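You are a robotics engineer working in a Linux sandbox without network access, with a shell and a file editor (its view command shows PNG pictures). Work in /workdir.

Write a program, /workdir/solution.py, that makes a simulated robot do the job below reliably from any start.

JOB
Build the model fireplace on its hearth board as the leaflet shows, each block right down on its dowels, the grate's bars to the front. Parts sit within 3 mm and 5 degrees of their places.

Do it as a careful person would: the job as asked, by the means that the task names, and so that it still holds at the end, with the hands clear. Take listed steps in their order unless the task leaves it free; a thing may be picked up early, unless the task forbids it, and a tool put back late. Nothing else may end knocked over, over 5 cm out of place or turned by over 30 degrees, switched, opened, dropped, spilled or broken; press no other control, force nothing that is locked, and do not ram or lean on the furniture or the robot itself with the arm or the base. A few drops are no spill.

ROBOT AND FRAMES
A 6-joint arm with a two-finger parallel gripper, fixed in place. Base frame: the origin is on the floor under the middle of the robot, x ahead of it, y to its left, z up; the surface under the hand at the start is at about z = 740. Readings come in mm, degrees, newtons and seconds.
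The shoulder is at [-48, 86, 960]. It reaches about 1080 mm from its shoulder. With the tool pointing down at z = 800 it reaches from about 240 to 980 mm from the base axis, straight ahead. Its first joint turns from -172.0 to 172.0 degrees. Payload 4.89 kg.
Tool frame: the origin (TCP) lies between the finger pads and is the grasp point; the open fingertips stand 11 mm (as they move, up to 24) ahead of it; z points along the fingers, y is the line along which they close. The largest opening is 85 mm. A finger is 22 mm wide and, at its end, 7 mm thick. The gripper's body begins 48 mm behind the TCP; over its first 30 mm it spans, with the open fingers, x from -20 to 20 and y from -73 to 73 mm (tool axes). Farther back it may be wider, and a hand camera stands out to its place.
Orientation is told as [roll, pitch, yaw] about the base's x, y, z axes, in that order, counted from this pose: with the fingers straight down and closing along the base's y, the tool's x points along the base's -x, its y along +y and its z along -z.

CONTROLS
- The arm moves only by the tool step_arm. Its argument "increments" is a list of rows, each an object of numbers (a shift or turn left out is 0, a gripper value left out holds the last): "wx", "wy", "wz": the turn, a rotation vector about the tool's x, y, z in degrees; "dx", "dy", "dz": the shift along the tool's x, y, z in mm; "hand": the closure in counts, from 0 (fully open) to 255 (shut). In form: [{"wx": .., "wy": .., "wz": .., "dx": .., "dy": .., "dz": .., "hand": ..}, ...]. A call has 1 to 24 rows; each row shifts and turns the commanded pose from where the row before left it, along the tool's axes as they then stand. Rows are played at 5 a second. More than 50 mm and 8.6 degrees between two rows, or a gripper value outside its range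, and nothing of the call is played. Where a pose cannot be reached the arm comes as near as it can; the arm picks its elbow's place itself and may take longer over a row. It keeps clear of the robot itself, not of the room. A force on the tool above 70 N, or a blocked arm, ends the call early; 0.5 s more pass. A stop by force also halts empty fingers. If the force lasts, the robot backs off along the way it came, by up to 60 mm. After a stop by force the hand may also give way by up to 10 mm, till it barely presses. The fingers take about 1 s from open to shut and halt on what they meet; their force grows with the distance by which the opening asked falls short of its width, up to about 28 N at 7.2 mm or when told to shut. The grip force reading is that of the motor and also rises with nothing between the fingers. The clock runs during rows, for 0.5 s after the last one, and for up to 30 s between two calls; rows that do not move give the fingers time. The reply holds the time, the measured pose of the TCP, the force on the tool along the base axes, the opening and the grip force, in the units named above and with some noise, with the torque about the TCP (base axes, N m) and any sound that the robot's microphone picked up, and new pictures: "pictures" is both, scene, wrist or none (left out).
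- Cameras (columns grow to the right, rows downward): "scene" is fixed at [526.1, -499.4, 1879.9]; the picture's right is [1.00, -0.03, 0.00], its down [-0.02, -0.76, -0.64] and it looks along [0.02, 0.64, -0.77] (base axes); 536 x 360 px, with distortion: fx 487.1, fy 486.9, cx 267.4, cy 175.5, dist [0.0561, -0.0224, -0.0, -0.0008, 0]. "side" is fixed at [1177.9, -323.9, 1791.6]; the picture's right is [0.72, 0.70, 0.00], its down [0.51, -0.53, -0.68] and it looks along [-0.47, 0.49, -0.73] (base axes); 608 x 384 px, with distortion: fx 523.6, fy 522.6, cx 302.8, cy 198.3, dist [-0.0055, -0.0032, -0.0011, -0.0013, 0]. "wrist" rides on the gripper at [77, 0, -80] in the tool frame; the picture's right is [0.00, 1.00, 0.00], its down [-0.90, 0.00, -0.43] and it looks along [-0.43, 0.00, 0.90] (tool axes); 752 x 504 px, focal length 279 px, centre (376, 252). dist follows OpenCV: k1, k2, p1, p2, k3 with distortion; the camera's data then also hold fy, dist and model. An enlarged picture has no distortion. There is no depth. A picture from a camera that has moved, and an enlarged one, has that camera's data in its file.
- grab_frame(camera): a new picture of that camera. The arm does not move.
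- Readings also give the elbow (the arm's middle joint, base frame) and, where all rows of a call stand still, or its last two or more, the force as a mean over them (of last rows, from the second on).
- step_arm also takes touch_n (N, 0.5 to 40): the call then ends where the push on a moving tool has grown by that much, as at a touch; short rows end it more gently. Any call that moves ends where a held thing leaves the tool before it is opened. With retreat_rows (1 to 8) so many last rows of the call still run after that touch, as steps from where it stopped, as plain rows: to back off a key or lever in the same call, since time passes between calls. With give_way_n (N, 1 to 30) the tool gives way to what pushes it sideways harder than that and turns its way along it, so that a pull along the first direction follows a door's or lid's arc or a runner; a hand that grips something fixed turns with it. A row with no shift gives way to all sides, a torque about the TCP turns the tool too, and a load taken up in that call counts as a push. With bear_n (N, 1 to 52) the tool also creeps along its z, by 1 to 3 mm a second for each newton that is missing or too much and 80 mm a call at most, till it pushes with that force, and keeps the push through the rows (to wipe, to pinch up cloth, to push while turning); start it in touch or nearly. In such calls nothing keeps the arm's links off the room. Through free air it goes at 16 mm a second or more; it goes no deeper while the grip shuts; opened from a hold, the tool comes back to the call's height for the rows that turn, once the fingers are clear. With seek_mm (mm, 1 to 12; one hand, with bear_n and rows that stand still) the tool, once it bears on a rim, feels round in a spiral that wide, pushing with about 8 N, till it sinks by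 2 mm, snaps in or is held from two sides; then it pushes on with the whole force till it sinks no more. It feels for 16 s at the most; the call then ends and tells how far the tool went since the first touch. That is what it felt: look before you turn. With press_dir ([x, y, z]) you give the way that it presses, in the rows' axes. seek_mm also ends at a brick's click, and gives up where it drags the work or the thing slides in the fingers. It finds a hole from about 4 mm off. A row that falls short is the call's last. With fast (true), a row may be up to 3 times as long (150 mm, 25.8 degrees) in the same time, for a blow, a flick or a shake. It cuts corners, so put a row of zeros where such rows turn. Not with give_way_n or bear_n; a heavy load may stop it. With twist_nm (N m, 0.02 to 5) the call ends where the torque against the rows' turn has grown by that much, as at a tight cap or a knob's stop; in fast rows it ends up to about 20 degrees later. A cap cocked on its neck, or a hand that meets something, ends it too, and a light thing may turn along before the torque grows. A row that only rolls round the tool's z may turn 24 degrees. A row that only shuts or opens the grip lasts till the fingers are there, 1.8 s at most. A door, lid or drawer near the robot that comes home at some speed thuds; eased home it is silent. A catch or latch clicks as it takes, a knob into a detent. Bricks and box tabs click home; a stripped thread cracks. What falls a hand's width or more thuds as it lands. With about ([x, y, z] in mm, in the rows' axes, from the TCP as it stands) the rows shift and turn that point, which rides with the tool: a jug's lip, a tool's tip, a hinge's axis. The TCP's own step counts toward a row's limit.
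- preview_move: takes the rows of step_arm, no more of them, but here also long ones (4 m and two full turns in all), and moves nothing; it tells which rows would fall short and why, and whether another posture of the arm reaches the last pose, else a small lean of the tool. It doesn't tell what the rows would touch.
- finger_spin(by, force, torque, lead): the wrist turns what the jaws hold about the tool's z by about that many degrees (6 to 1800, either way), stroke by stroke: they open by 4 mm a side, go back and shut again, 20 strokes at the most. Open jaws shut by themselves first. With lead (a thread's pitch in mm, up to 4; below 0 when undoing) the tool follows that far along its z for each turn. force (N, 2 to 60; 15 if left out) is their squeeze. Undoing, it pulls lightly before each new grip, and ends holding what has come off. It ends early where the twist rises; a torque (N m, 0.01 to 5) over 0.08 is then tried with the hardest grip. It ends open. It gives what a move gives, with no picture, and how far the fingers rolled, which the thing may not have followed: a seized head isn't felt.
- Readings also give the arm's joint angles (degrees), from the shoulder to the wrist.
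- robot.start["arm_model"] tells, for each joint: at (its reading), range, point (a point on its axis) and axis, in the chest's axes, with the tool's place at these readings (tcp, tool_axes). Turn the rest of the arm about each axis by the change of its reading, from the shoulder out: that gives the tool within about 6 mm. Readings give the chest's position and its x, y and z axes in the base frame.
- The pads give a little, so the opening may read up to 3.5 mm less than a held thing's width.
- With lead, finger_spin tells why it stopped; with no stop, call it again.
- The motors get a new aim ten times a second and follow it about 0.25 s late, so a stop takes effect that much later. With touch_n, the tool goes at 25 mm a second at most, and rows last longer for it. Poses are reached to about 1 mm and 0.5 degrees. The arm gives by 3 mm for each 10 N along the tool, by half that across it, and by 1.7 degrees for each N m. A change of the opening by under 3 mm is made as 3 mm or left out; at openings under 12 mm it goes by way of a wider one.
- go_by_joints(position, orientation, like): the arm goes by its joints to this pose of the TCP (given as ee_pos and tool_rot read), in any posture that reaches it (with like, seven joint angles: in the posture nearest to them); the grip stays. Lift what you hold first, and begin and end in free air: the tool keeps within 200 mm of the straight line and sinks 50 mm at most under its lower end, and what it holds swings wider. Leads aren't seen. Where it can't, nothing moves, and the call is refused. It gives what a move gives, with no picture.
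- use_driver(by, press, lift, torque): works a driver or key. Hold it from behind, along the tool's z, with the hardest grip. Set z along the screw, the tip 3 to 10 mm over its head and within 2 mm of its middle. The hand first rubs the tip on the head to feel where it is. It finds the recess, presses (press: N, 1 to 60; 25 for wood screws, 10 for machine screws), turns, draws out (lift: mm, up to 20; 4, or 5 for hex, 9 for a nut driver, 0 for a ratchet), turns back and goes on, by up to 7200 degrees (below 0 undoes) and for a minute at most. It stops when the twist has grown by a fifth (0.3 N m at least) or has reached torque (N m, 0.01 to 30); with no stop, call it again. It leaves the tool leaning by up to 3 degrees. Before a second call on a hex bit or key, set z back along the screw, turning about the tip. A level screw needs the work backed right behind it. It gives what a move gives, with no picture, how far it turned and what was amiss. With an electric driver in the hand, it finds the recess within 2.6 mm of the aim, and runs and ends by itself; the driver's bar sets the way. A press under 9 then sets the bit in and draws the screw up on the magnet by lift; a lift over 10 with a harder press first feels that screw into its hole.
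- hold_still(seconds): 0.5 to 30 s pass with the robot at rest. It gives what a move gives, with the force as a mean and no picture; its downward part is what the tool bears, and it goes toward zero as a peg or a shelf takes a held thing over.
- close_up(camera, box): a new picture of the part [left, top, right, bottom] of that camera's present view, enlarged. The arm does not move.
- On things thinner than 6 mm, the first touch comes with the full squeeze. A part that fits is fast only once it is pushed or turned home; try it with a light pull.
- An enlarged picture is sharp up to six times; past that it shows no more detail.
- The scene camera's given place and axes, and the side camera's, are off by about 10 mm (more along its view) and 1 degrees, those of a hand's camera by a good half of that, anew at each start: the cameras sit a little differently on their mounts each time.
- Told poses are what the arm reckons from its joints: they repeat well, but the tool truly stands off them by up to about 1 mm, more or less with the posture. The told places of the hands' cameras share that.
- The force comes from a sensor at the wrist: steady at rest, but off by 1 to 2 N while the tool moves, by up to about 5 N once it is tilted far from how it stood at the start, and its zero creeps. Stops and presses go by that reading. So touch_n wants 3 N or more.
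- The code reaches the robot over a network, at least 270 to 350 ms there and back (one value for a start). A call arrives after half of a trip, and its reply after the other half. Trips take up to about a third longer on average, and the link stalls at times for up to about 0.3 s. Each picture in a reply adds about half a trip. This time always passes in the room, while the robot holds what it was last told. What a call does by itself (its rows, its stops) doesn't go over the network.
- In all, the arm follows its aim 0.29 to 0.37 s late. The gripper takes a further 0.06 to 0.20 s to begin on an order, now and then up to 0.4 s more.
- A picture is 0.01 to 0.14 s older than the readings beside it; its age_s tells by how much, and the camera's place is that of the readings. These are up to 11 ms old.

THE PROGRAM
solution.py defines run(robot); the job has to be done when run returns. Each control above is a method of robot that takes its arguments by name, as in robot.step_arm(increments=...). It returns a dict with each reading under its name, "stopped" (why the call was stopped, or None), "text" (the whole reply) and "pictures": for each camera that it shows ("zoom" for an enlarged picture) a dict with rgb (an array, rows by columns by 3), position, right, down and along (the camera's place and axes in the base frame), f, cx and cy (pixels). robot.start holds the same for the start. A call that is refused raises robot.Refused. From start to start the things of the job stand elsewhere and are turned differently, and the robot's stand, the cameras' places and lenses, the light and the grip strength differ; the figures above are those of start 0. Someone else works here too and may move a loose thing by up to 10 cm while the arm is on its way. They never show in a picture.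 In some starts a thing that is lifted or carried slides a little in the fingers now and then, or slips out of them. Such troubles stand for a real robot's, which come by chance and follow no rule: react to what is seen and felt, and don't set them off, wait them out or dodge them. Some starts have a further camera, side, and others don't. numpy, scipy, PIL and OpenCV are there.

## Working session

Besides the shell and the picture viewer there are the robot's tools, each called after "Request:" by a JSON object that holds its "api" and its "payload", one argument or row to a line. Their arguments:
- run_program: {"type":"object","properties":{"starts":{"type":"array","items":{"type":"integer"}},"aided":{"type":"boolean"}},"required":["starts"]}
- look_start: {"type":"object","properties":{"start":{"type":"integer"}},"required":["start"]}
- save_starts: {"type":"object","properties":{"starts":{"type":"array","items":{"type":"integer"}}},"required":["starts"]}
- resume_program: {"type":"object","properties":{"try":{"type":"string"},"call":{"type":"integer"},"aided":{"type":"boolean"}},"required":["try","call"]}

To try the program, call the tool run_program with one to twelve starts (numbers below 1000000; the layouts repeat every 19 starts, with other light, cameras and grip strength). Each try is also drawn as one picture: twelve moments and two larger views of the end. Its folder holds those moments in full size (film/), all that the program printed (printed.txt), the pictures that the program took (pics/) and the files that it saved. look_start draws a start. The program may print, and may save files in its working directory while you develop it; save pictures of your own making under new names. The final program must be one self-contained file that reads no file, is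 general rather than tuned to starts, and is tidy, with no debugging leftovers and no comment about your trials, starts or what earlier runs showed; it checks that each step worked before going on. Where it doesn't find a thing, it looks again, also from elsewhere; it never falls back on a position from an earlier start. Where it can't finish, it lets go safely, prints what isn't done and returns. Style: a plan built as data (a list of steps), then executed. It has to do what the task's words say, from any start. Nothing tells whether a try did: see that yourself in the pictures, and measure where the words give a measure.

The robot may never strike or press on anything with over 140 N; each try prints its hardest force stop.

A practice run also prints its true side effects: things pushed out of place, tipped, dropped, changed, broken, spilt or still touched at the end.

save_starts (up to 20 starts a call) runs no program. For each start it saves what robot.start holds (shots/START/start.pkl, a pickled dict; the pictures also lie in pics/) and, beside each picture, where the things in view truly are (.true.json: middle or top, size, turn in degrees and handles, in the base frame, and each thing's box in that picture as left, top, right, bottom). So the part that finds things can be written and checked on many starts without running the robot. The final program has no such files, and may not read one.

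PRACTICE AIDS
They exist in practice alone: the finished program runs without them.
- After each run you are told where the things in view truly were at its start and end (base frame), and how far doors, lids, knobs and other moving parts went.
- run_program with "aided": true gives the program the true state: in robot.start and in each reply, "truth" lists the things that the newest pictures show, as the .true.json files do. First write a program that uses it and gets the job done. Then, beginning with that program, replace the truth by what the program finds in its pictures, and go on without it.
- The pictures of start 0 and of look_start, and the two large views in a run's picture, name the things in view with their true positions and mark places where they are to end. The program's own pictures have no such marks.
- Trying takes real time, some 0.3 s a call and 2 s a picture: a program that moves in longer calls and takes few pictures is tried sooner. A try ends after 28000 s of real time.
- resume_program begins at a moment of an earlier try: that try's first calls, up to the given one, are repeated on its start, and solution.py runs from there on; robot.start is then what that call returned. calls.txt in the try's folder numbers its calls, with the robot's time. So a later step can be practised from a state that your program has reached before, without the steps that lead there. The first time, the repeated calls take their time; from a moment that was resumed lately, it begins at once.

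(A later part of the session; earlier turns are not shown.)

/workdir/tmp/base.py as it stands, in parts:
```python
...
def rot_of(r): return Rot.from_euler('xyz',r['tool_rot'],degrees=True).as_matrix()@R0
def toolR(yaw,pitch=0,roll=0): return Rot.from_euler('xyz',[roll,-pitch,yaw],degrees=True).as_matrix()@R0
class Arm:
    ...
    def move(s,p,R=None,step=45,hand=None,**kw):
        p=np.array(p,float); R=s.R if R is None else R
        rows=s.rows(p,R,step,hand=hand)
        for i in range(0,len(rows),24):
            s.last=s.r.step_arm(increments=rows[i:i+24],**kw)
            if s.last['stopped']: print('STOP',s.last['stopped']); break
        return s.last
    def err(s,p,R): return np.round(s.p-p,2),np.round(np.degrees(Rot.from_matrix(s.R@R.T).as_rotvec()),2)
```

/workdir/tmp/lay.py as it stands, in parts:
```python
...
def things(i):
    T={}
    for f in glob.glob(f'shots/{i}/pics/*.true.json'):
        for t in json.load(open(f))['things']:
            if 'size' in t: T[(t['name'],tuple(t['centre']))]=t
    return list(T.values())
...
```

View /workdir/tmp/a.png

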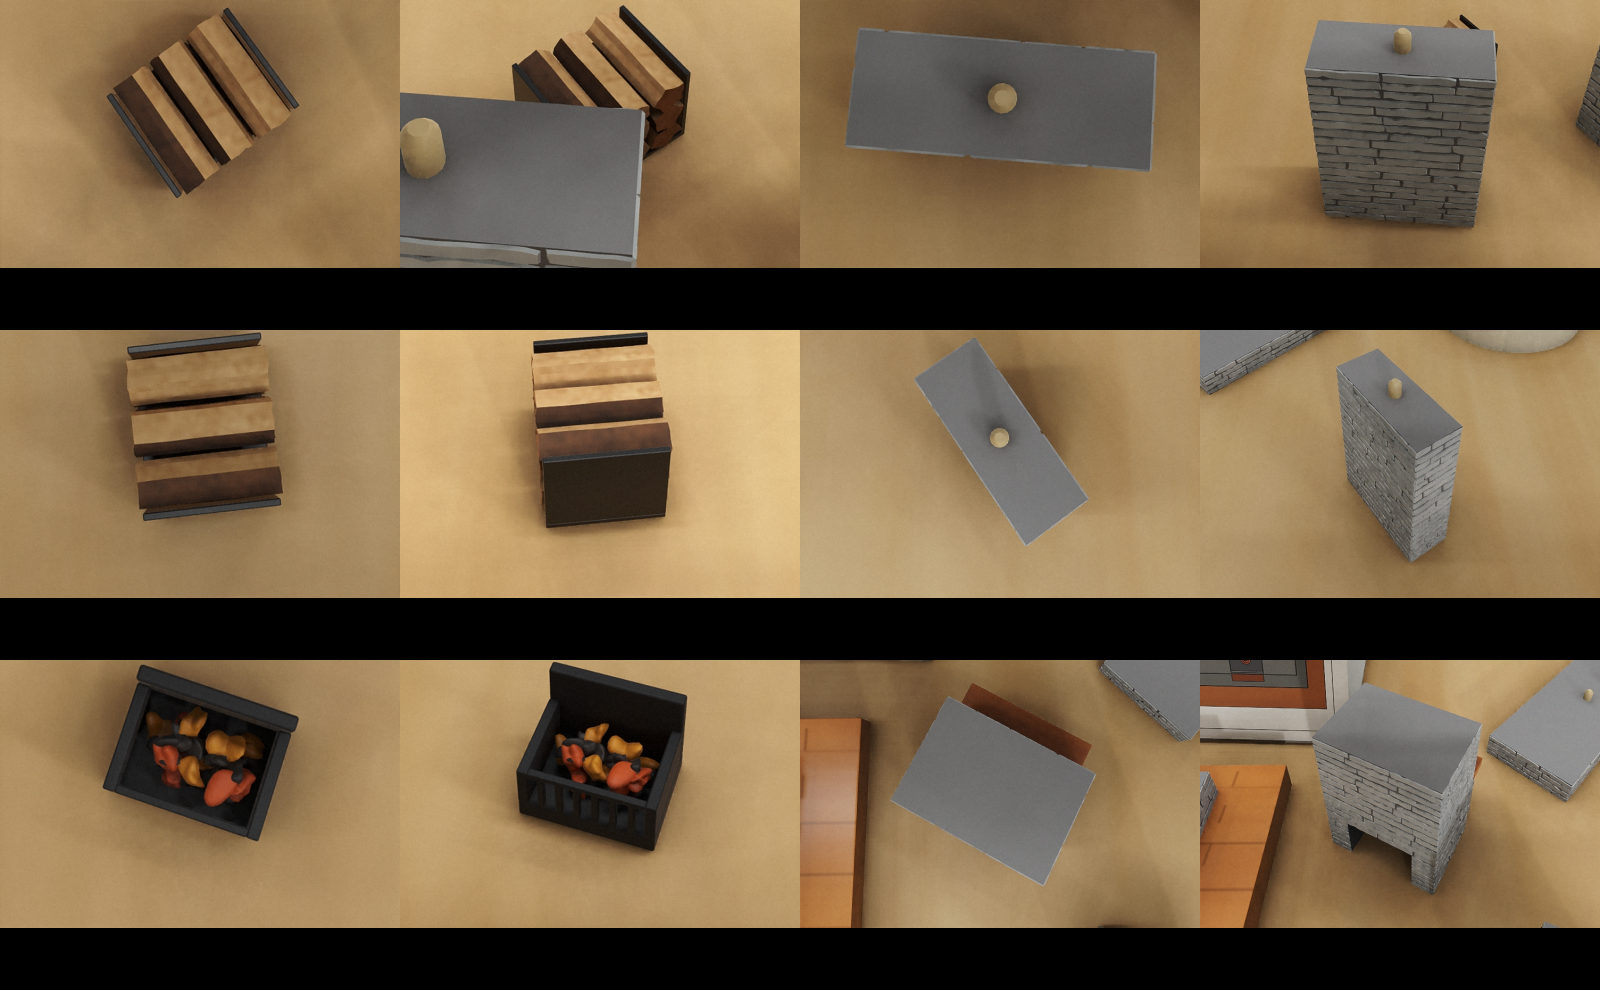

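View /workdir/tmp/b.png

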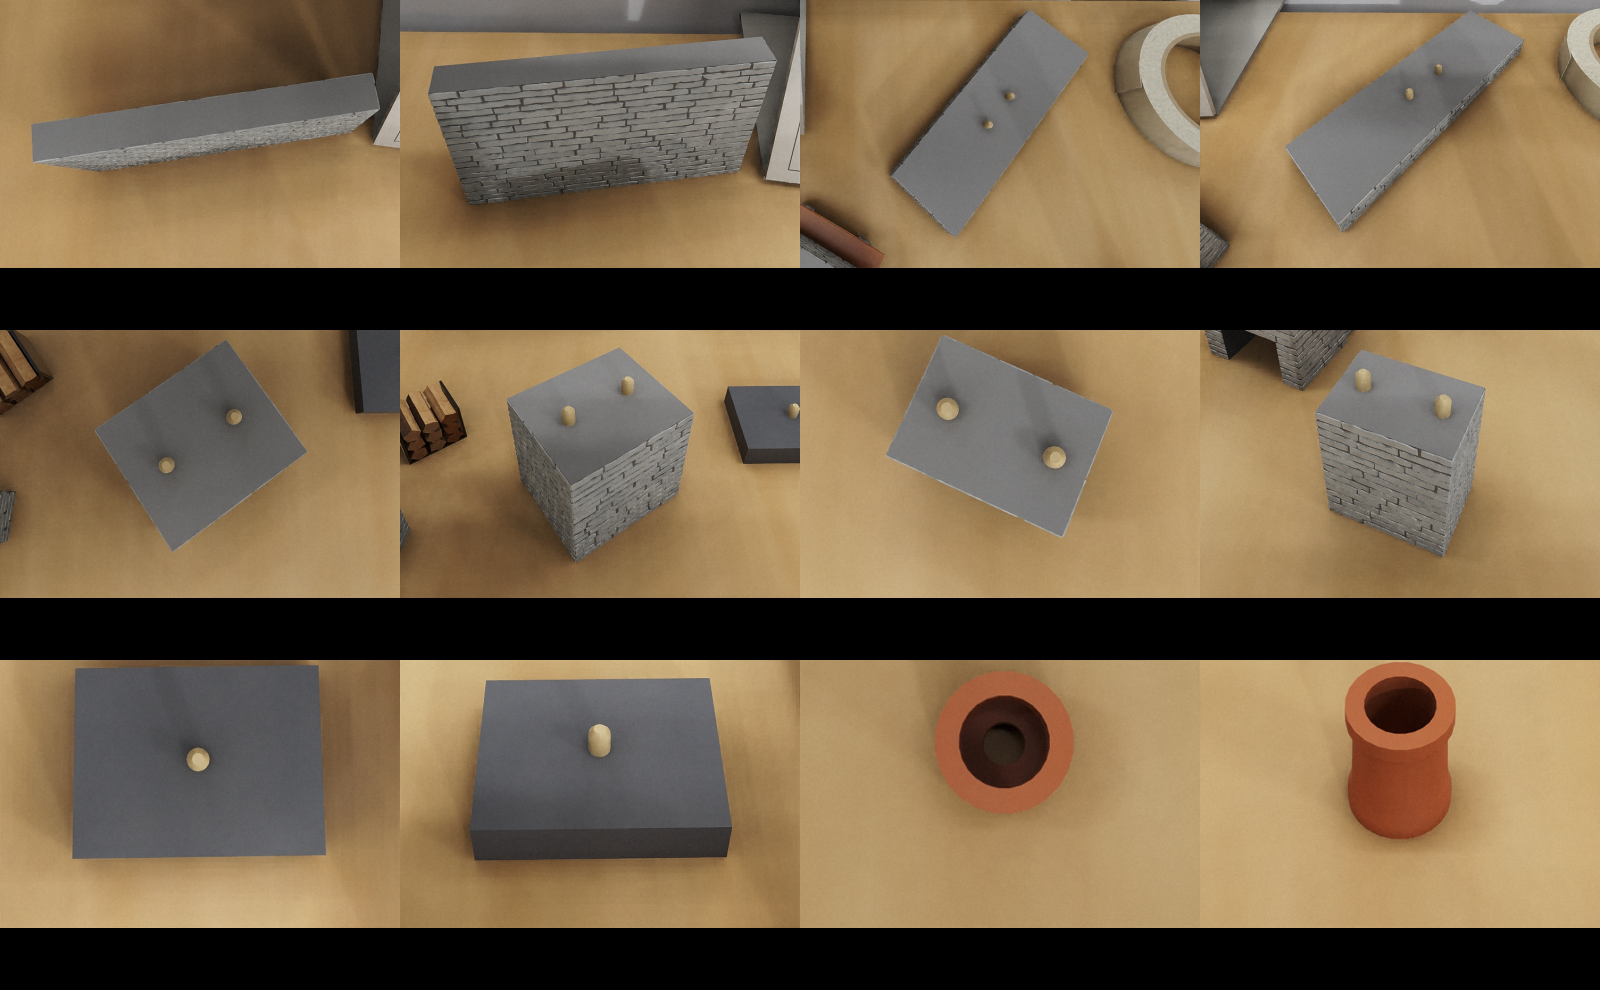

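```bash
cd /workdir; cat > tmp/mos.py <<'E'
import cv2,glob,numpy as np,pickle
G=lambda n:pickle.load(open(f'runs/004_start0/{n}.pkl','rb'))
# leaflet plane, from the corners seen in two of the views
def ray(p,uv): 
    d=p['along']+(uv[0]-p['cx'])/p['f']*p['right']+(uv[1]-p['cy'])/p['f']*p['down']; return d/np.linalg.norm(d)
def tri(obs):
    A=np.zeros((3,3));b=np.zeros(3)
    for p,uv in obs:
        d=ray(p,uv);M=np.eye(3)-np.outer(d,d);A+=M;b+=M@p['position']
    return np.linalg.solve(A,b)
f=lambda u,v:(751-u,503-v)
p0,p1,p2,p3=[G(f'leaf{i}') for i in range(4)]
TL=tri([(p1,f(792-752,153)),(p3,f(261,585-504)),(p2,f(804-752,585-504))])
BL=tri([(p0,f(246,492)),(p1,f(768-752,492)),(p3,f(254,906-504)),(p2,f(782-752,906-504))])
BR=tri([(p0,f(721,489)),(p1,f(1253-752,491)),(p3,f(717,904-504)),(p2,f(1249-752,906-504))])
print(TL,BL,BR,np.linalg.norm(TL-BL),np.linalg.norm(BR-BL))
ex=(BR-BL)/np.linalg.norm(BR-BL); ey=(BL-TL); ey-=ex*(ex@ey); ey/=np.linalg.norm(ey)
print(ex,ey,np.degrees(np.arccos(-ey[2])))
def rect(p,x0,y0,w,h,s):
    X,Y=np.meshgrid(np.arange(int(w*s))/s+x0,np.arange(int(h*s))/s+y0)
    P=TL+X[...,None]*ex+Y[...,None]*ey-p['position']
    z=P@p['along'];u=p['cx']+p['f']*(P@p['right'])/z;v=p['cy']+p['f']*(P@p['down'])/z
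    im=cv2.remap(p['rgb'][...,::-1],u.astype('f4'),v.astype('f4'),cv2.INTER_CUBIC)
    return im,((u>0)&(u<751)&(v>0)&(v<503)).mean()
Z=[G(f'leaf{j}_{k}') for j in range(4) for k in range(4)]
def panel(r,c,s=8):
    best=max((rect(p,8+c*101,32+r*89,104,92,s) for p in Z),key=lambda t:t[1]); print(r,c,best[1]); return best[0]
if __name__=='__main__':
    for r in range(3):
        for c in range(4): cv2.imwrite(f'tmp/panel{r*4+c+1}.png',panel(r,c,10))
    cv2.imwrite('tmp/a.png',np.vstack([np.hstack([panel(0,1),panel(0,2)]),np.hstack([panel(0,3),panel(1,0)])]))
E
python3 tmp/mos.py
```

```text
[ 565.31651723  721.08809423 1030.58421291] [498.64291576 656.72533571 746.23849607] [787.18853011 352.66097321 743.59278169] 299.0659132995919 419.1905389061987
[ 0.68834    -0.72536075 -0.00631148] [-0.22890181 -0.20894646 -0.9507604 ] 18.054823371427037
0 0 0.9482023411371238
0 1 0.9393854515050167
0 2 0.944190008361204
0 3 0.9410493311036789
1 0 0.8443331939799331
1 1 0.84061872909699
1 2 0.8433664297658863
1 3 0.8434416806020066
2 0 0.8204358277591973
2 1 0.8214882943143813
2 2 0.8290175585284281
2 3 0.8283152173913043
0 1 0.9395347773829431
0 2 0.9442983774038461
0 3 0.9411563937081939
1 0 0.8445077341137124
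```

View /workdir/tmp/a.png

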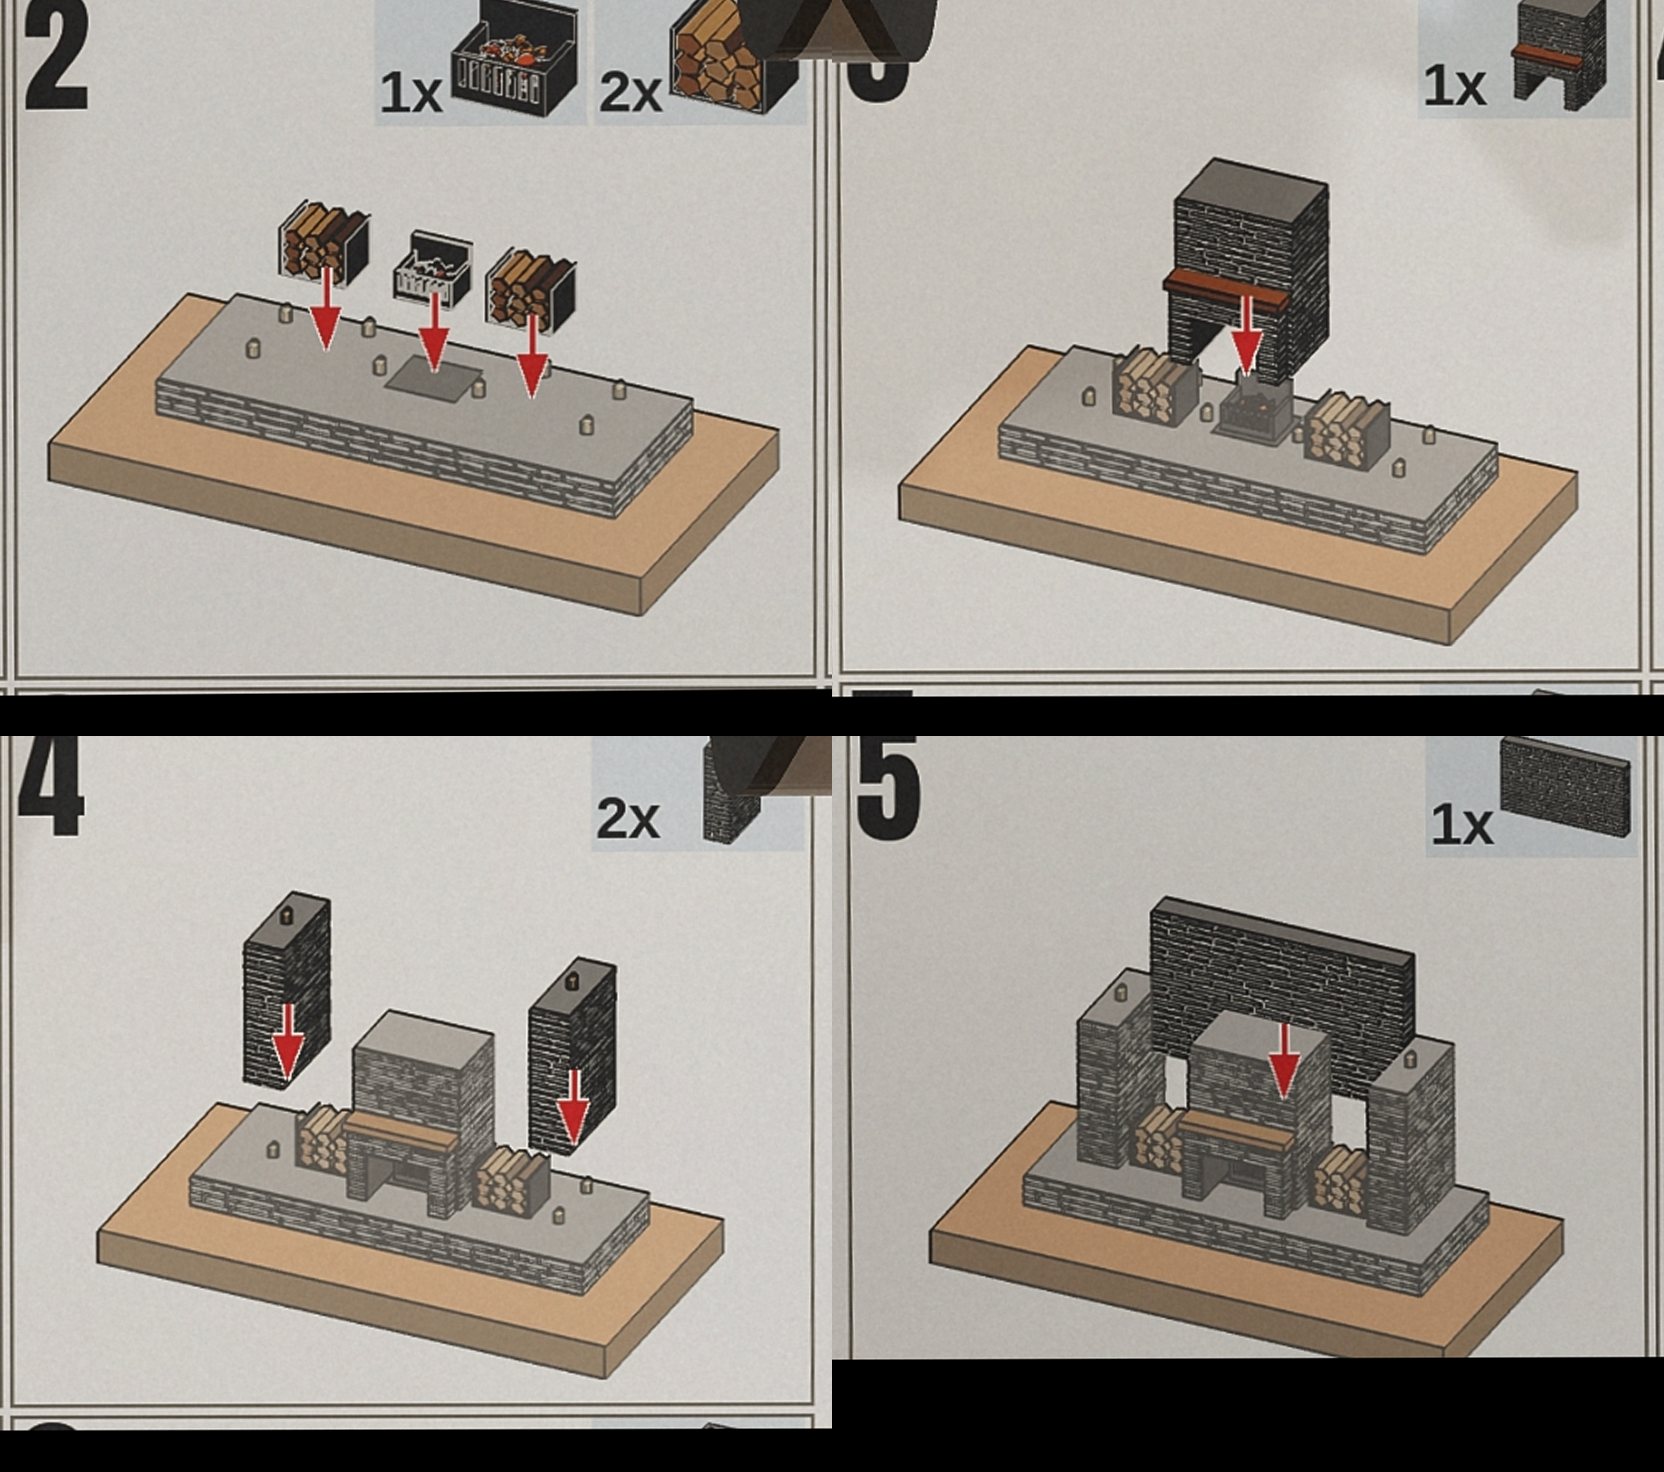

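```bash
cd /workdir; cat > tmp/h1.py <<'E'
import cv2,numpy as np,pickle
G=lambda n:pickle.load(open(f'runs/004_start0/{n}.pkl','rb'))
def rect(p,c,yaw,z,W,H,s):
    X,Y=np.meshgrid((np.arange(W*s)-W*s/2)/s,-(np.arange(H*s)-H*s/2)/s)
    a=np.radians(yaw)
    P=np.stack([c[0]+X*np.cos(a)-Y*np.sin(a),c[1]+X*np.sin(a)+Y*np.cos(a),0*X+z],-1)-p['position']
    z=P@p['along'];u=p['cx']+p['f']*(P@p['right'])/z;v=p['cy']+p['f']*(P@p['down'])/z
    return cv2.remap(p['rgb'][...,::-1],u.astype('f4'),v.astype('f4'),cv2.INTER_CUBIC)
cv2.imwrite('tmp/a.png',np.vstack([rect(G(f'p0_{j}'),(591,389),-44,776,300,160,4) for j in (0,2)]))
E
python3 tmp/h1.py
```

```text
(no output)
```

View /workdir/tmp/a.png

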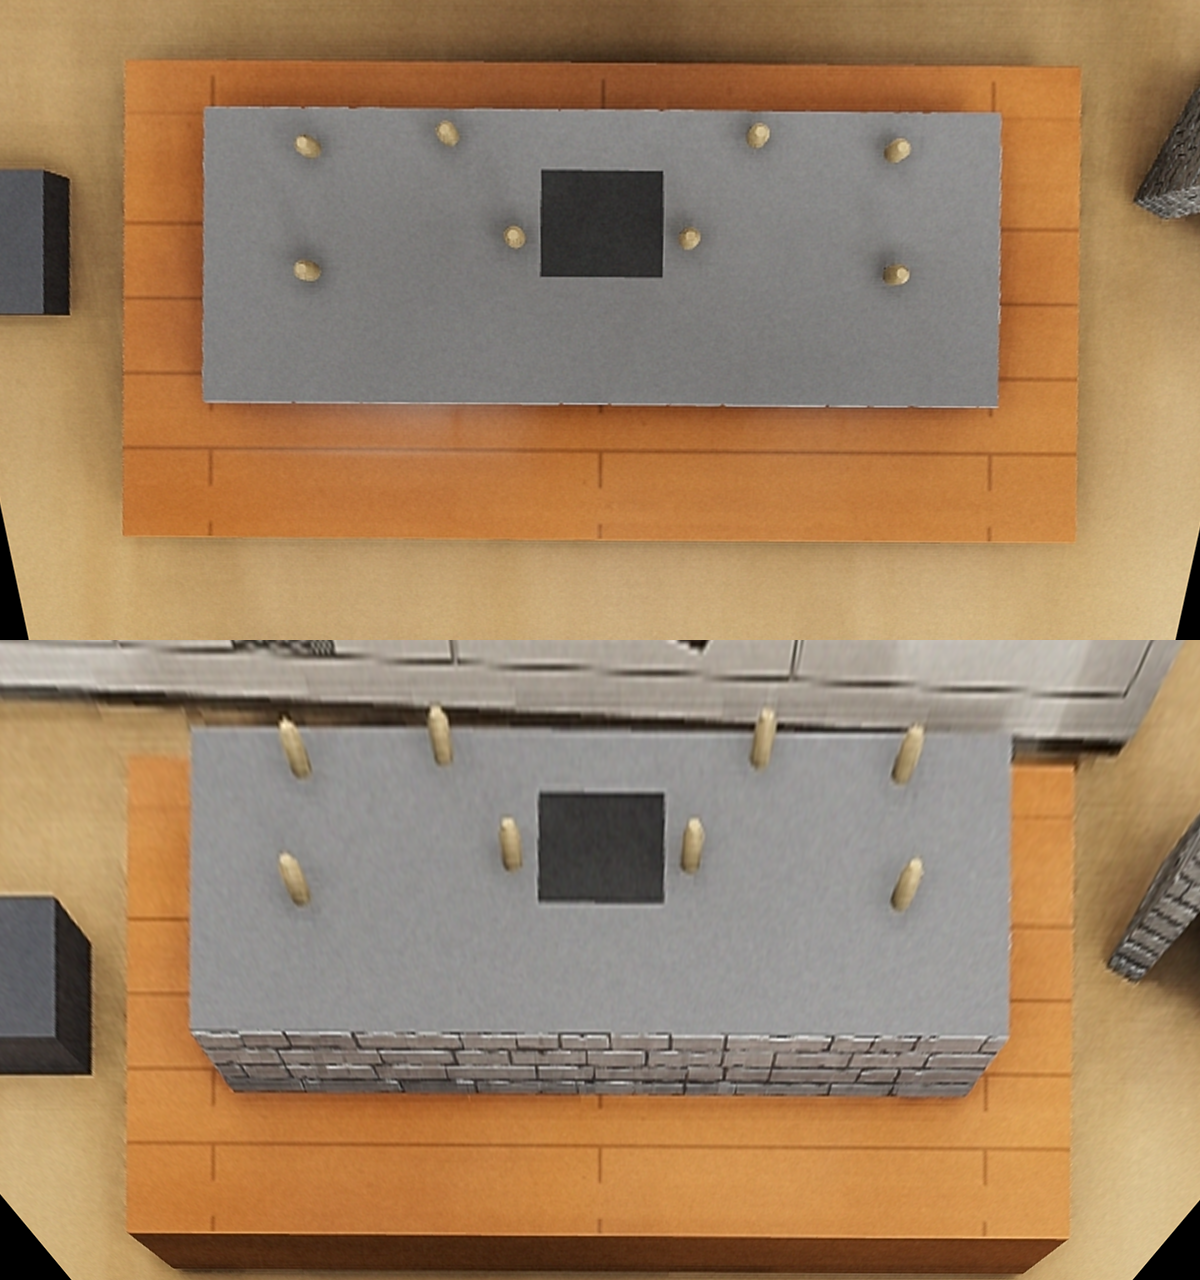

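```bash
cd /workdir; python3 -c "
import sys; sys.path.insert(0,'tmp')
from base import *
np.set_printoptions(precision=3,suppress=True,linewidth=150)
for i in range(0,19,2):
    s=pickle.load(open(f'shots/{i}/start.pkl','rb')); p=s['pictures']['wrist']; R=rot_of(s)
    m=s['arm_model']
    print(i,R.T@(p['position']-s['ee_pos']),R.T@p['along'],R.T@p['right'],m['point'][0],m['range'][4],np.array(m['tcp'])+s['chest position']-s['ee_pos'])
"
cat tmp/base.py > solution.py; cat >> solution.py <<'E'
CAM=np.array([77,0,-80.]); 
def proj(pic,X):
    d=np.array(X)-pic['position']
    z=d@pic['along']
    return np.array([pic['cx']+pic['f']*(d@pic['right'])/z,pic['cy']+pic['f']*(d@pic['down'])/z])
def save(name,r,a):
    pic=list(r['pictures'].values())[0]
    pic['read']={k:v for k,v in a.last.items() if k not in('pictures',)}
    pickle.dump(pic,open(name+'.pkl','wb'))
def run(robot):
    a=Arm(robot)
    t=[t for t in robot.start['truth'] if t['name']=='hearth board'][0]
    c=np.array(t['centre']);c[2]=772; by=t['yaw']
    Rz=Rot.from_euler('z',by,degrees=True).as_matrix()
    a.move([a.p[0],a.p[1],1060])
    views=[(0,-12,0,230),(0,20,0,220),(60,0,0,220),(-60,0,0,220),(90,-5,0,230),(-90,-5,0,230),(0,0,20,230),(0,0,-20,230),(45,20,0,230),(-45,20,0,230),(0,0,0,300),(0,0,0,170)]
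    for j,(yaw,pitch,roll,dist) in enumerate(views):
        R=toolR(45+yaw,pitch,roll)
        look=R@np.array([-np.sin(np.radians(12)),0,np.cos(np.radians(12))])
        p=c-look*dist-R@CAM
        a.move(p,R); e1=a.err(p,R)
        a.last=robot.hold_still(seconds=0.5); e2=a.err(p,R)
        a.last=robot.hold_still(seconds=1); e3=a.err(p,R)
        print(j,e1,e2,e3,a.last['force'])
        r=robot.grab_frame(camera='wrist'); pic=r['pictures']['wrist']; save(f'c{j}_w',r,a)
        uv=np.array([proj(pic,c+Rz@np.array([x*105,y*42+8,0])) for x in(-1,1) for y in (-1,1)])
        lo=np.maximum(uv.min(0)-8,0);hi=np.minimum(uv.max(0)+8,[751,503])
        save(f'c{j}',robot.close_up(camera='wrist',box=[int(lo[0]),int(lo[1]),int(hi[0]),int(hi[1])]),a)
    p=a.p+[0,0,50];R=toolR(45)
    a.move(p,R)
    for k in range(6):
        print('corr',a.err(p,R)); a.move(p,R)
    for d in (0.1,0.1,0.2,0.2,0.5,-0.1,-0.1,-0.2,-0.5,1,-1):
        p0=a.p; a.last=robot.step_arm(increments=[dict(dx=d)]); q=a.R.T@(a.p-p0); a.last=robot.hold_still(seconds=0.5); print(d,np.round(q,2),np.round(a.R.T@(a.p-p0),2))
    for h in (30,60,90,120,150,180,210,230,255,200,150,100,50,0):
        a.last=robot.step_arm(increments=[dict(hand=h)]); print(h,a.last['width'],a.last['grip_force'],a.last['time_s'])
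        if h in(60,120,180,255,0): save(f'g{h}',robot.grab_frame(camera='wrist'),a)
    print(robot.preview_move(increments=[dict(dx=-500)]))
E
```

```text
0 [ 75.9    -0.168 -81.1  ] [-0.431 -0.002  0.902] [-0.001  1.     0.001] [60.0, 0.0, 0.0] [-66.0, 273.0] [ 0.2  0.2 -0.2]
2 [ 75.741  -0.5   -80.968] [-0.431 -0.002  0.902] [-0.     1.     0.002] [60.0, 0.0, 0.0] [-66.0, 273.0] [-0.1 -0.1 -0.1]
4 [ 75.741  -0.732 -81.168] [-0.43   0.001  0.903] [ 0.001  1.    -0.001] [60.0, 0.0, 0.0] [-66.0, 273.0] [-0.1 -0.2 -0.1]
6 [ 75.9  -0.5 -81.3] [-0.431  0.     0.902] [0. 1. 0.] [60.0, 0.0, 0.0] [-66.0, 273.0] [0.2 0.  0.2]
8 [ 76.     -0.517 -81.202] [-0.43  -0.001  0.903] [0.001 1.    0.001] [60.0, 0.0, 0.0] [-66.0, 273.0] [0.1 0.1 0.1]
10 [ 75.5  -0.3 -81.4] [-0.429 -0.001  0.903] [0.    1.    0.001] [60.0, 0.0, 0.0] [-66.0, 273.0] [ 0.  -0.1 -0.1]
12 [ 75.9  -0.2 -81.4] [-0.43   0.     0.903] [-0.  1. -0.] [60.0, 0.0, 0.0] [-66.0, 273.0] [0.1 0.1 0.3]
14 [ 75.6  -0.7 -81.1] [-0.431  0.     0.902] [-0.001  1.    -0.001] [60.0, 0.0, 0.0] [-66.0, 273.0] [-0.1 -0.3  0. ]
16 [ 75.4   -0.11 -81.1 ] [-0.431  0.     0.902] [-0.001  1.    -0.001] [60.0, 0.0, 0.0] [-66.0, 273.0] [ 0.1 -0.1  0. ]
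18 [ 75.6  -0.2 -80.9] [-0.428 -0.001  0.904] [-0.002  1.    -0.   ] [60.0, 0.0, 0.0] [-66.0, 273.0] [ 0.2 -0.1 -0.3]
```

Request:
{"api": "run_program", "payload": {
  "starts": [0],
  "aided": true
}}

```text
start 0: the program ran to its end; ended at 154 s after 110 calls; force stops 0; side effects: none; picture: runs/005_start0/film.png
truly, at the start (base frame, mm): hearth board middle [591.0, 389.0, 762.0], turned -44.0 degrees; log rack middle [330.0, 663.0, 751.0], turned 171.0 degrees; brick pier middle [273.0, 636.0, 782.0], turned 40.0 degrees; log rack middle [420.0, 360.0, 751.0], turned -128.0 degrees; brick pier middle [862.0, 95.0, 782.0], turned 170.0 degrees; fire grate middle [247.0, 515.0, 750.0], turned -63.0 degrees; chimney breast middle [763.0, 281.0, 779.0], turned 107.0 degrees; brick wall panel middle [440.0, 720.0, 779.0], turned -37.0 degrees; brick lintel middle [921.0, 257.0, 751.0], turned 1.0 degrees; wide chimney block middle [371.0, 580.0, 771.0], turned 170.0 degrees; slim chimney block middle [739.0, 173.0, 772.0], turned -69.0 degrees; chimney coping middle [465.0, 534.0, 749.0], turned -44.0 degrees; chimney pot middle [539.0, 200.0, 751.0], turned 52.0 degrees; leaflet middle [682.0, 543.0, 885.0], turned -47.0 degrees; door lever middle [-130.0, 609.0, 1021.0], turned to -0.0 degrees (shut 0.0, open 40.0)
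truly, at the end (base frame, mm): hearth board middle [591.0, 389.0, 762.0], turned -44.0 degrees; log rack middle [330.0, 663.0, 751.0], turned 171.0 degrees; brick pier middle [273.0, 636.0, 782.0], turned 40.0 degrees; log rack middle [420.0, 360.0, 751.0], turned -128.0 degrees; brick pier middle [862.0, 95.0, 782.0], turned 170.0 degrees; fire grate middle [247.0, 515.0, 750.0], turned -63.0 degrees; chimney breast middle [763.0, 281.0, 779.0], turned 107.0 degrees; brick wall panel middle [440.0, 720.0, 779.0], turned -37.0 degrees; brick lintel middle [921.0, 257.0, 751.0], turned 1.0 degrees; wide chimney block middle [371.0, 580.0, 771.0], turned 170.0 degrees; slim chimney block middle [739.0, 173.0, 772.0], turned -69.0 degrees; chimney coping middle [465.0, 534.0, 749.0], turned -44.0 degrees; chimney pot middle [539.0, 200.0, 751.0], turned 52.0 degrees; leaflet middle [682.0, 543.0, 885.0], turned -47.0 degrees
truly, parts that move: door lever turns from 0 (shut) to 40 (open) degrees: -0 at the start, -0 to -0 on the way, -0 at the end
0 8.4 0.1 143.0
255 0.0 22.4 144.4
200 18.1 0.0 146.6
150 34.9 0.1 148.1
100 52.1 0.1 149.7
50 68.9 0.0 151.4
0 84.8 0.0 153.0
{'stopped': None, 'text': 'would fall short: row 1 (row 1: joint 3 at its end (1 is at the shoulder); short by 292.0 mm and 0.0 degrees; no clear posture reaches the last pose from here)', 'would fall short': 'row 1 (row 1: joint 3 at its end (1 is at the shoulder); short by 292.0 mm and 0.0 degrees; no clear posture reaches the last pose from here)', 'truth': [{'name': 'hearth board', 'centre': [591.0, 389.0, 762.0], 'size': [270.0, 135.0, 44.0], 'yaw': -44.0, 'tilt': 0, 'foot_top_z': [740.0, 784.0]}, {'name': 'log rack', 'centre': [330.0, 663.0, 751.0], 'size': [30.0, 25.0, 22.0], 'yaw': 171.0,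 'tilt': 0, 'foot_top_z': [740.0, 762.0]}, {'name': 'brick pier', 'centre': [273.0, 636.0, 782.0], 'size': [20.0, 53.0, 84.0], 'yaw': 40.0, 'tilt': 0, 'foot_top_z': [740.0, 824.0]}, {'name': 'log rack', 'centre': [420.0, 360.0, 751.0], 'size': [30.0, 25.0, 22.0], 'yaw': -128.0, 'tilt': 0, 'foot_top_z': [740.0, 762.0]}, {'name': 'brick pier', 'centre': [862.0, 95.0, 782.0], 'size': [20.0, 53.0, 84.0], 'yaw': 170.0, 'tilt': 0, 'foot_top_z': [740.0, 824.0]}, {'name': 'fire grate', 'centre': [247.0, 515.0, 750.0], 'size': [26.0, 20.0, 21.0], 'yaw': -63.0, 'tilt': 0, 'foot_top_z': [740.0, 761.0]}, {'name': 'chimney breast', 'centre': [763.0, 281.0, 779.0], 'size': [56.0, 52.0, 78.0], 'yaw': 107.0, 'tilt': 0, 'foot_top_z': [740.0, 817.0]}, {'name': 'brick wall panel', 'centre': [440.0, 720.0, 779.0], 'size': [131.0, 14.0, 78.0], 'yaw': -37.0, 'tilt': 0, 'foot_top_z': [740.0, 817.0]}, {'name': 'brick lintel', 'centre': [921.0, 257.0, 751.0], 'size': [172.0, 53.0, 22.0], 'yaw': 1.0, 'tilt': 0, 'foot_top_z': [740.0, 762.0]}, {'name': 'wide chimney block', 'centre': [371.0, 580.0, 771.0], 'size': [56.0, 48.0, 63.0], 'yaw': 170.0, 'tilt': 0, 'foot_top_z': [740.0, 803.0]}, {'name': 'slim chimney block', 'centre': [739.0, 173.0, 772.0], 'size': [46.0, 32.0, 63.0], 'yaw': -69.0, 'tilt': 0, 'foot_top_z': [740.0, 803.0]}, {'name': 'chimney coping', 'centre': [465.0, 534.0, 749.0], 'size': [56.0, 42.0, 19.0], 'yaw': -44.0, 'tilt': 0, 'foot_top_z': [740.0, 759.0]}, {'name': 'chimney pot', 'centre': [539.0, 200.0, 751.0], 'size': [17.0, 17.0, 23.0], 'yaw': 52.0, 'tilt': 0, 'foot_top_z': [740.0, 763.0]}, {'name': 'leaflet', 'centre': [682.0, 543.0, 885.0], 'size': [420.0, 136.0, 290.0], 'yaw': -47.0, 'tilt': 0, 'foot_top_z': [740.0, 1030.0]}], 'pictures': {}}
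```

```bash
cd /workdir; cat runs/005_start0/printed.txt | sed 's/array//g' | cut -c1-900
```

```text
0 (([ 0.  , -0.5 ,  0.26]), ([0.14, 0.14, 0.06])) (([ 0.  , -0.4 ,  0.26]), ([ 0.07, -0.07,  0.1 ])) (([ 0.  , -0.4 ,  0.26]), ([ 0.07, -0.07,  0.1 ])) [0.2, 0.7, 0.6]
1 (([ 0.42,  0.02, -0.23]), ([-0.07,  0.07, -0.  ])) (([ 0.52,  0.12, -0.33]), ([-0.15,  0.28,  0.03])) (([ 0.52,  0.12, -0.33]), ([-0.15,  0.28,  0.03])) [0.4, 0.7, -1.2]
2 (([-0.41,  0.11,  0.51]), ([ 0.3 , -0.33, -0.1 ])) (([-0.41, -0.09,  0.51]), ([ 0.3 , -0.34, -0.2 ])) (([-0.41, -0.09,  0.41]), ([ 0.3 , -0.34, -0.2 ])) [0.1, 0.3, -0.1]
3 (([-0.29,  0.59,  0.51]), ([-0.19,  0.05, -0.2 ])) (([-0.39,  0.69,  0.61]), ([-0.19,  0.05,  0.  ])) (([-0.39,  0.69,  0.61]), ([-0.19,  0.05,  0.  ])) [-0.8, 0.8, 0.9]
4 (([ 0.09, -0.79,  0.22]), ([ 0.07, -0.07, -0.09])) (([-0.01, -0.89,  0.32]), ([ 0.07, -0.07, -0.19])) (([-0.01, -0.89,  0.32]), ([ 0.07, -0.07, -0.19])) [0.1, 0.9, 0.3]
5 (([0.61, 0.79, 0.02]), ([-0.21,  0.35,  0.14])) (([0.51, 0.99, 0.02]), ([-0.21,  0.35,  0.14])) (([0.51, 0.99, 0.02]), ([-0.21,  0.35,  0.14])) [-0.1, 0.3, 0.4]
6 (([-0.19, -0.47,  0.47]), ([ 0.14, -0.28,  0.2 ])) (([-0.19, -0.47,  0.47]), ([ 0.14, -0.28,  0.1 ])) (([-0.19, -0.47,  0.47]), ([ 0.14, -0.28,  0.1 ])) [0.0, 1.3, -0.3]
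7 (([ 0.43,  0.61, -0.23]), ([-0.14,  0.14, -0.  ])) (([ 0.63,  0.51, -0.23]), ([-0.14,  0.14, -0.  ])) (([ 0.53,  0.51, -0.13]), ([-0.14,  0.14, -0.  ])) [-0.2, 1.2, 0.3]
8 (([-0.2 , -0.34,  0.19]), ([ 0.1 , -0.38, -0.24])) (([-0.2 , -0.34, -0.11]), ([ 0.1 , -0.28, -0.2 ])) (([-0.2 , -0.34, -0.11]), ([ 0.1 , -0.28, -0.2 ])) [0.5, 0.6, -0.5]
9 (([-0.14, -0.1 , -0.01]), ([-0. ,  0.3,  0.2])) (([-0.04, -0.1 , -0.11]), ([-0. ,  0.3,  0.3])) (([-0.04, -0.1 , -0.11]), ([-0. ,  0.3,  0.3])) [0.4, -0.1, 0.9]
10 (([0.16, 0.36, 0.06]), ([ 0.14, -0.14, -0.3 ])) (([ 0.06,  0.36, -0.04]), ([ 0.07, -0.21, -0.3 ])) (([ 0.06,  0.36, -0.14]), ([ 0.07, -0.21, -0.3 ])) [0.5, 0.6, -0.3]
11 (([-0.35, -0.55, -0.19]), ([-0.07,  0.07,  0.2 ])) (([-0.35, -0.65, -0.19]), ([-0.07,  0.07,  0.2 ])) (([-0.35, -0.65, -0.19]), ([-0.07,  0.07,  0.2 ])) [-0.2, -0.2, 0.3]
corr (([-0.5,  0. ,  0.4]), ([-0.07,  0.07, -0.3 ]))
corr (([ 0.8, -0.1, -0.5]), ([-0.07,  0.07,  0.2 ]))
corr (([-0.3, -0.1,  0.4]), ([-0.07,  0.07,  0.2 ]))
corr (([-0.3, -0.1,  0.5]), ([-0.07,  0.07, -0.3 ]))
corr (([ 0.7,  0.9, -0.3]), ([-0.07,  0.07, -0.3 ]))
corr (([-0.1,  0.1, -0.6]), ([ 0.5 , -0.49,  0.2 ]))
0.1 [-0.07 -0.07 -0.  ] [-0.07 -0.07 -0.  ]
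0.1 [ 0.64 -0.49  0.3 ] [ 0.57 -0.28  0.3 ]
0.2 [0. 0. 0.] [0. 0. 0.]
0.2 [0. 0. 0.] [0. 0. 0.]
0.5 [0. 0. 0.] [0. 0. 0.]
-0.1 [0. 0. 0.] [0. 0. 0.]
-0.1 [0. 0. 0.] [0. 0. 0.]
-0.2 [0. 0. 0.] [0. 0. 0.]
-0.5 [0. 0. 0.] [0. 0. 0.]
1 [1.34 0.08 0.  ] [1.13 0.15 0.1 ]
-1 [-1.41  0.14 -0.1 ] [-1.48  0.07 -0.1 ]
30 75.2 0.0 130.9
60 65.1 0.0 132.3
90 55.2 0.0 134.4
120 45.1 0.0 135.8
150 35.3 0.1 138.1
180 25.2 0.0 139.6
210 15.1 0.2 141.6
230 8.4 0.1 143.0
255 0.0 22.4 144.4
200 18.1 0.0 146.6
150 34.9 0.1 148.1
100 52.1 0.1 149.7
50 68.9 0.0 151.4
0 84.8 0.0 153.0
{'stopped': None, 'text': 'would fall short: row 1 (row 1: joint 3 at its end (1 is at the shoulder); short by 292.0 mm and 0.0 degrees; no clear posture reaches the last pose from here)', 'would fall short': 'row 1 (row 1: joint 3 at its end (1 is at the shoulder); short by 292.0 mm and 0.0 degrees; no clear posture reaches the last pose from here)', 'truth': [{'name': 'hearth board', 'centre': [591.0, 389.0, 762.0], 'size': [270.0, 135.0, 44.0], 'yaw': -44.0, 'tilt': 0, 'foot_top_z': [740.0, 784.0]}, {'name': 'log rack', 'centre': [330.0, 663.0, 751.0], 'size': [30.0, 25.0, 22.0], 'yaw': 171.0, 'tilt': 0, 'foot_top_z': [740.0, 762.0]}, {'name': 'brick pier', 'centre': [273.0, 636.0, 782.0], 'size': [20.0, 53.0, 84.0], 'yaw': 40.0, 'tilt': 0, 'foot_top_z': [740.0, 824.0]}, {'name': 'log rack', 'centre': [420.0, 360.0, 751.0], 'size': [30.0, 25.0, 22.0], 'yaw': -128.0, 'tilt': 0, 'foot_t
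```

```bash
cd /workdir
cat > tmp/vis.py <<'E'
import numpy as np, cv2, pickle
from scipy.spatial.transform import Rotation as Rot
from scipy.optimize import least_squares
np.set_printoptions(precision=3,suppress=True,linewidth=170)
def se3(v):
    T=np.eye(4); T[:3,:3]=cv2.Rodrigues(np.radians(np.asarray(v[3:6],float)))[0]; T[:3,3]=v[:3]; return T
def flat(x,y,z,yaw): return se3([x,y,z,0,0,yaw])
def app(T,P): return np.asarray(P)@T[:3,:3].T+T[:3,3]
def told(p):
    T=np.eye(4); U,_,V=np.linalg.svd(np.stack([p['right'],p['down'],p['along']],1)); T[:3,:3]=U@V; T[:3,3]=p['position']; return T
def pix(p,Tc,P,fs=1.0,off=0.5):
    Q=app(np.linalg.inv(Tc),P); return Q[...,:2]/Q[...,2:]*p['f']*fs+[p['cx']-off,p['cy']-off]
def loop(x0,x1,y0,y1,z):
    c=np.array([[x0,y0,z],[x1,y0,z],[x1,y1,z],[x0,y1,z]],float); return np.stack([c,np.roll(c,-1,0)],1)
def edges(p,uv,reach,n=24):
    """uv: (k,2,2) projected segments -> list of (k, point)"""
    img=p.setdefault('sm',cv2.GaussianBlur(p['rgb'].astype('f4'),(0,0),0.8))
    out=[];idx=[]
    for k,(a,b) in enumerate(uv):
        L=np.linalg.norm(b-a); t=(b-a)/L; nn=np.array([-t[1],t[0]])
        s=np.linspace(0.06,0.94,n); r=np.arange(-reach,reach+.1,0.5)
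        c=a+s[:,None]*(b-a)
        g=c[:,None,None]+r[None,:,None,None]*nn+np.arange(-2,3)[None,None,:,None]*t
        pr=cv2.remap(img,g[...,0].reshape(n,-1).astype('f4'),g[...,1].reshape(n,-1).astype('f4'),cv2.INTER_LINEAR,borderValue=(np.nan,)*3).reshape(n,len(r),5,3).mean(2)
        d=np.linalg.norm(pr[:,2:]-pr[:,:-2],axis=-1)
        for i in range(n):
            if np.isnan(d[i]).any(): continue
            j=int(np.argmax(d[i]))
            if 0<j<d.shape[1]-1 and d[i,j]>6:
                o=0.5*(d[i,j-1]-d[i,j+1])/(d[i,j-1]-2*d[i,j]+d[i,j+1])
                out.append(c[i]+nn*(r[j+1]+0.5*o)); idx.append(k)
    return np.array(idx),np.array(out)
def dist(uv,idx,pts):
    a=uv[idx,0];t=uv[idx,1]-a;t/=np.linalg.norm(t,axis=1)[:,None]; d=pts-a
    return d[:,1]*t[:,0]-d[:,0]*t[:,1]
def draw(p,uv,name,pts=None):
    im=p['rgb'][...,::-1].copy()
    for a,b in uv: cv2.line(im,tuple((a*16).astype(int)),tuple((b*16).astype(int)),(0,255,0),1,cv2.LINE_AA,4)
    if pts is not None:
        for q in pts: cv2.circle(im,tuple((q*16).astype(int)),16,(0,0,255),-1,cv2.LINE_AA,4)
    if name: cv2.imwrite(name,im)
    return im
E
cat > tmp/ba.py <<'E'
from vis import *
P=[pickle.load(open(f'runs/005_start0/c{j}.pkl','rb')) for j in range(12)]
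# params: C(6), board x y z yaw, slab a y0 y1, sq a y0 y1, board z, fs, board a y0 y1
x=np.array([0,0,0,0,0,0, 591,389,772,-44, 100,-25,50, 15,7,33, -15, 1.0,120,-60,60.])
def model(x): return np.vstack([loop(-x[10],x[10],x[11],x[12],0),loop(-x[13],x[13],x[14],x[15],0),loop(-x[18],x[18],x[19],-x[19],x[16])])
def uvs(x,p): return pix(p,told(p)@se3(x[:6]),app(flat(*x[6:10]),model(x)),x[17])
import sys
def sqcorners(p):
    g=cv2.GaussianBlur(p['rgb'],(0,0),1).max(2); m=(g<75).astype('u1')
    n,l,st,c=cv2.connectedComponentsWithStats(m)
    e=pix(p,told(p),app(flat(591,389,772,-44),[0,20,0]))
    k=min((k for k in range(1,n) if st[k,4]>1000),key=lambda k:np.linalg.norm(c[k]-e)); return c[k]
cs=[sqcorners(p) for p in P]
def r0(v): return np.concatenate([pix(p,told(p)@se3(v[:6]),v[6:9])-c for p,c in zip(P,cs)]+[v[:3]/5,v[3:6]])
s=least_squares(r0,[0]*6+[600,400,772]); print(s.x,np.abs(s.fun).max())
x[:6]=s.x[:6]; x[8]=s.x[8]
x[6:8]=s.x[6:8]-app(flat(0,0,0,-44),[0,20,0])[:2]
for reach in (16,8,4,3):
    E=[edges(p,uvs(x,p),reach) for p in P]
    f=lambda x:np.concatenate([dist(uvs(x,p),*e) for p,e in zip(P,E)])
    s=least_squares(f,x,loss='cauchy',f_scale=reach/6,x_scale='jac'); x=s.x
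    print(reach,x,np.median(np.abs(s.fun)))
for j,(p,e) in enumerate(zip(P,E)):
    d=dist(uvs(x,p),*e); print(j,round(p['f']),np.array([np.median(d[e[0]==k]) if (e[0]==k).any() else np.nan for k in range(12)]).round(2))
pickle.dump(x,open('tmp/x5.pkl','wb'))
cv2.imwrite('tmp/a.png',np.hstack([draw(P[j],uvs(x,P[j]),None,E[j][1]) for j in (0,8)]))
E
PYTHONPATH=tmp python3 tmp/ba.py
```

```text
Traceback (most recent call last):
  File "/workdir/tmp/ba.py", line 1, in <module>
    from vis import *
  File "/workdir/tmp/vis.py", line 1, in <module>
    import numpy as np, cv2, pickle
ModuleNotFoundError: No module named 'cv2'
```

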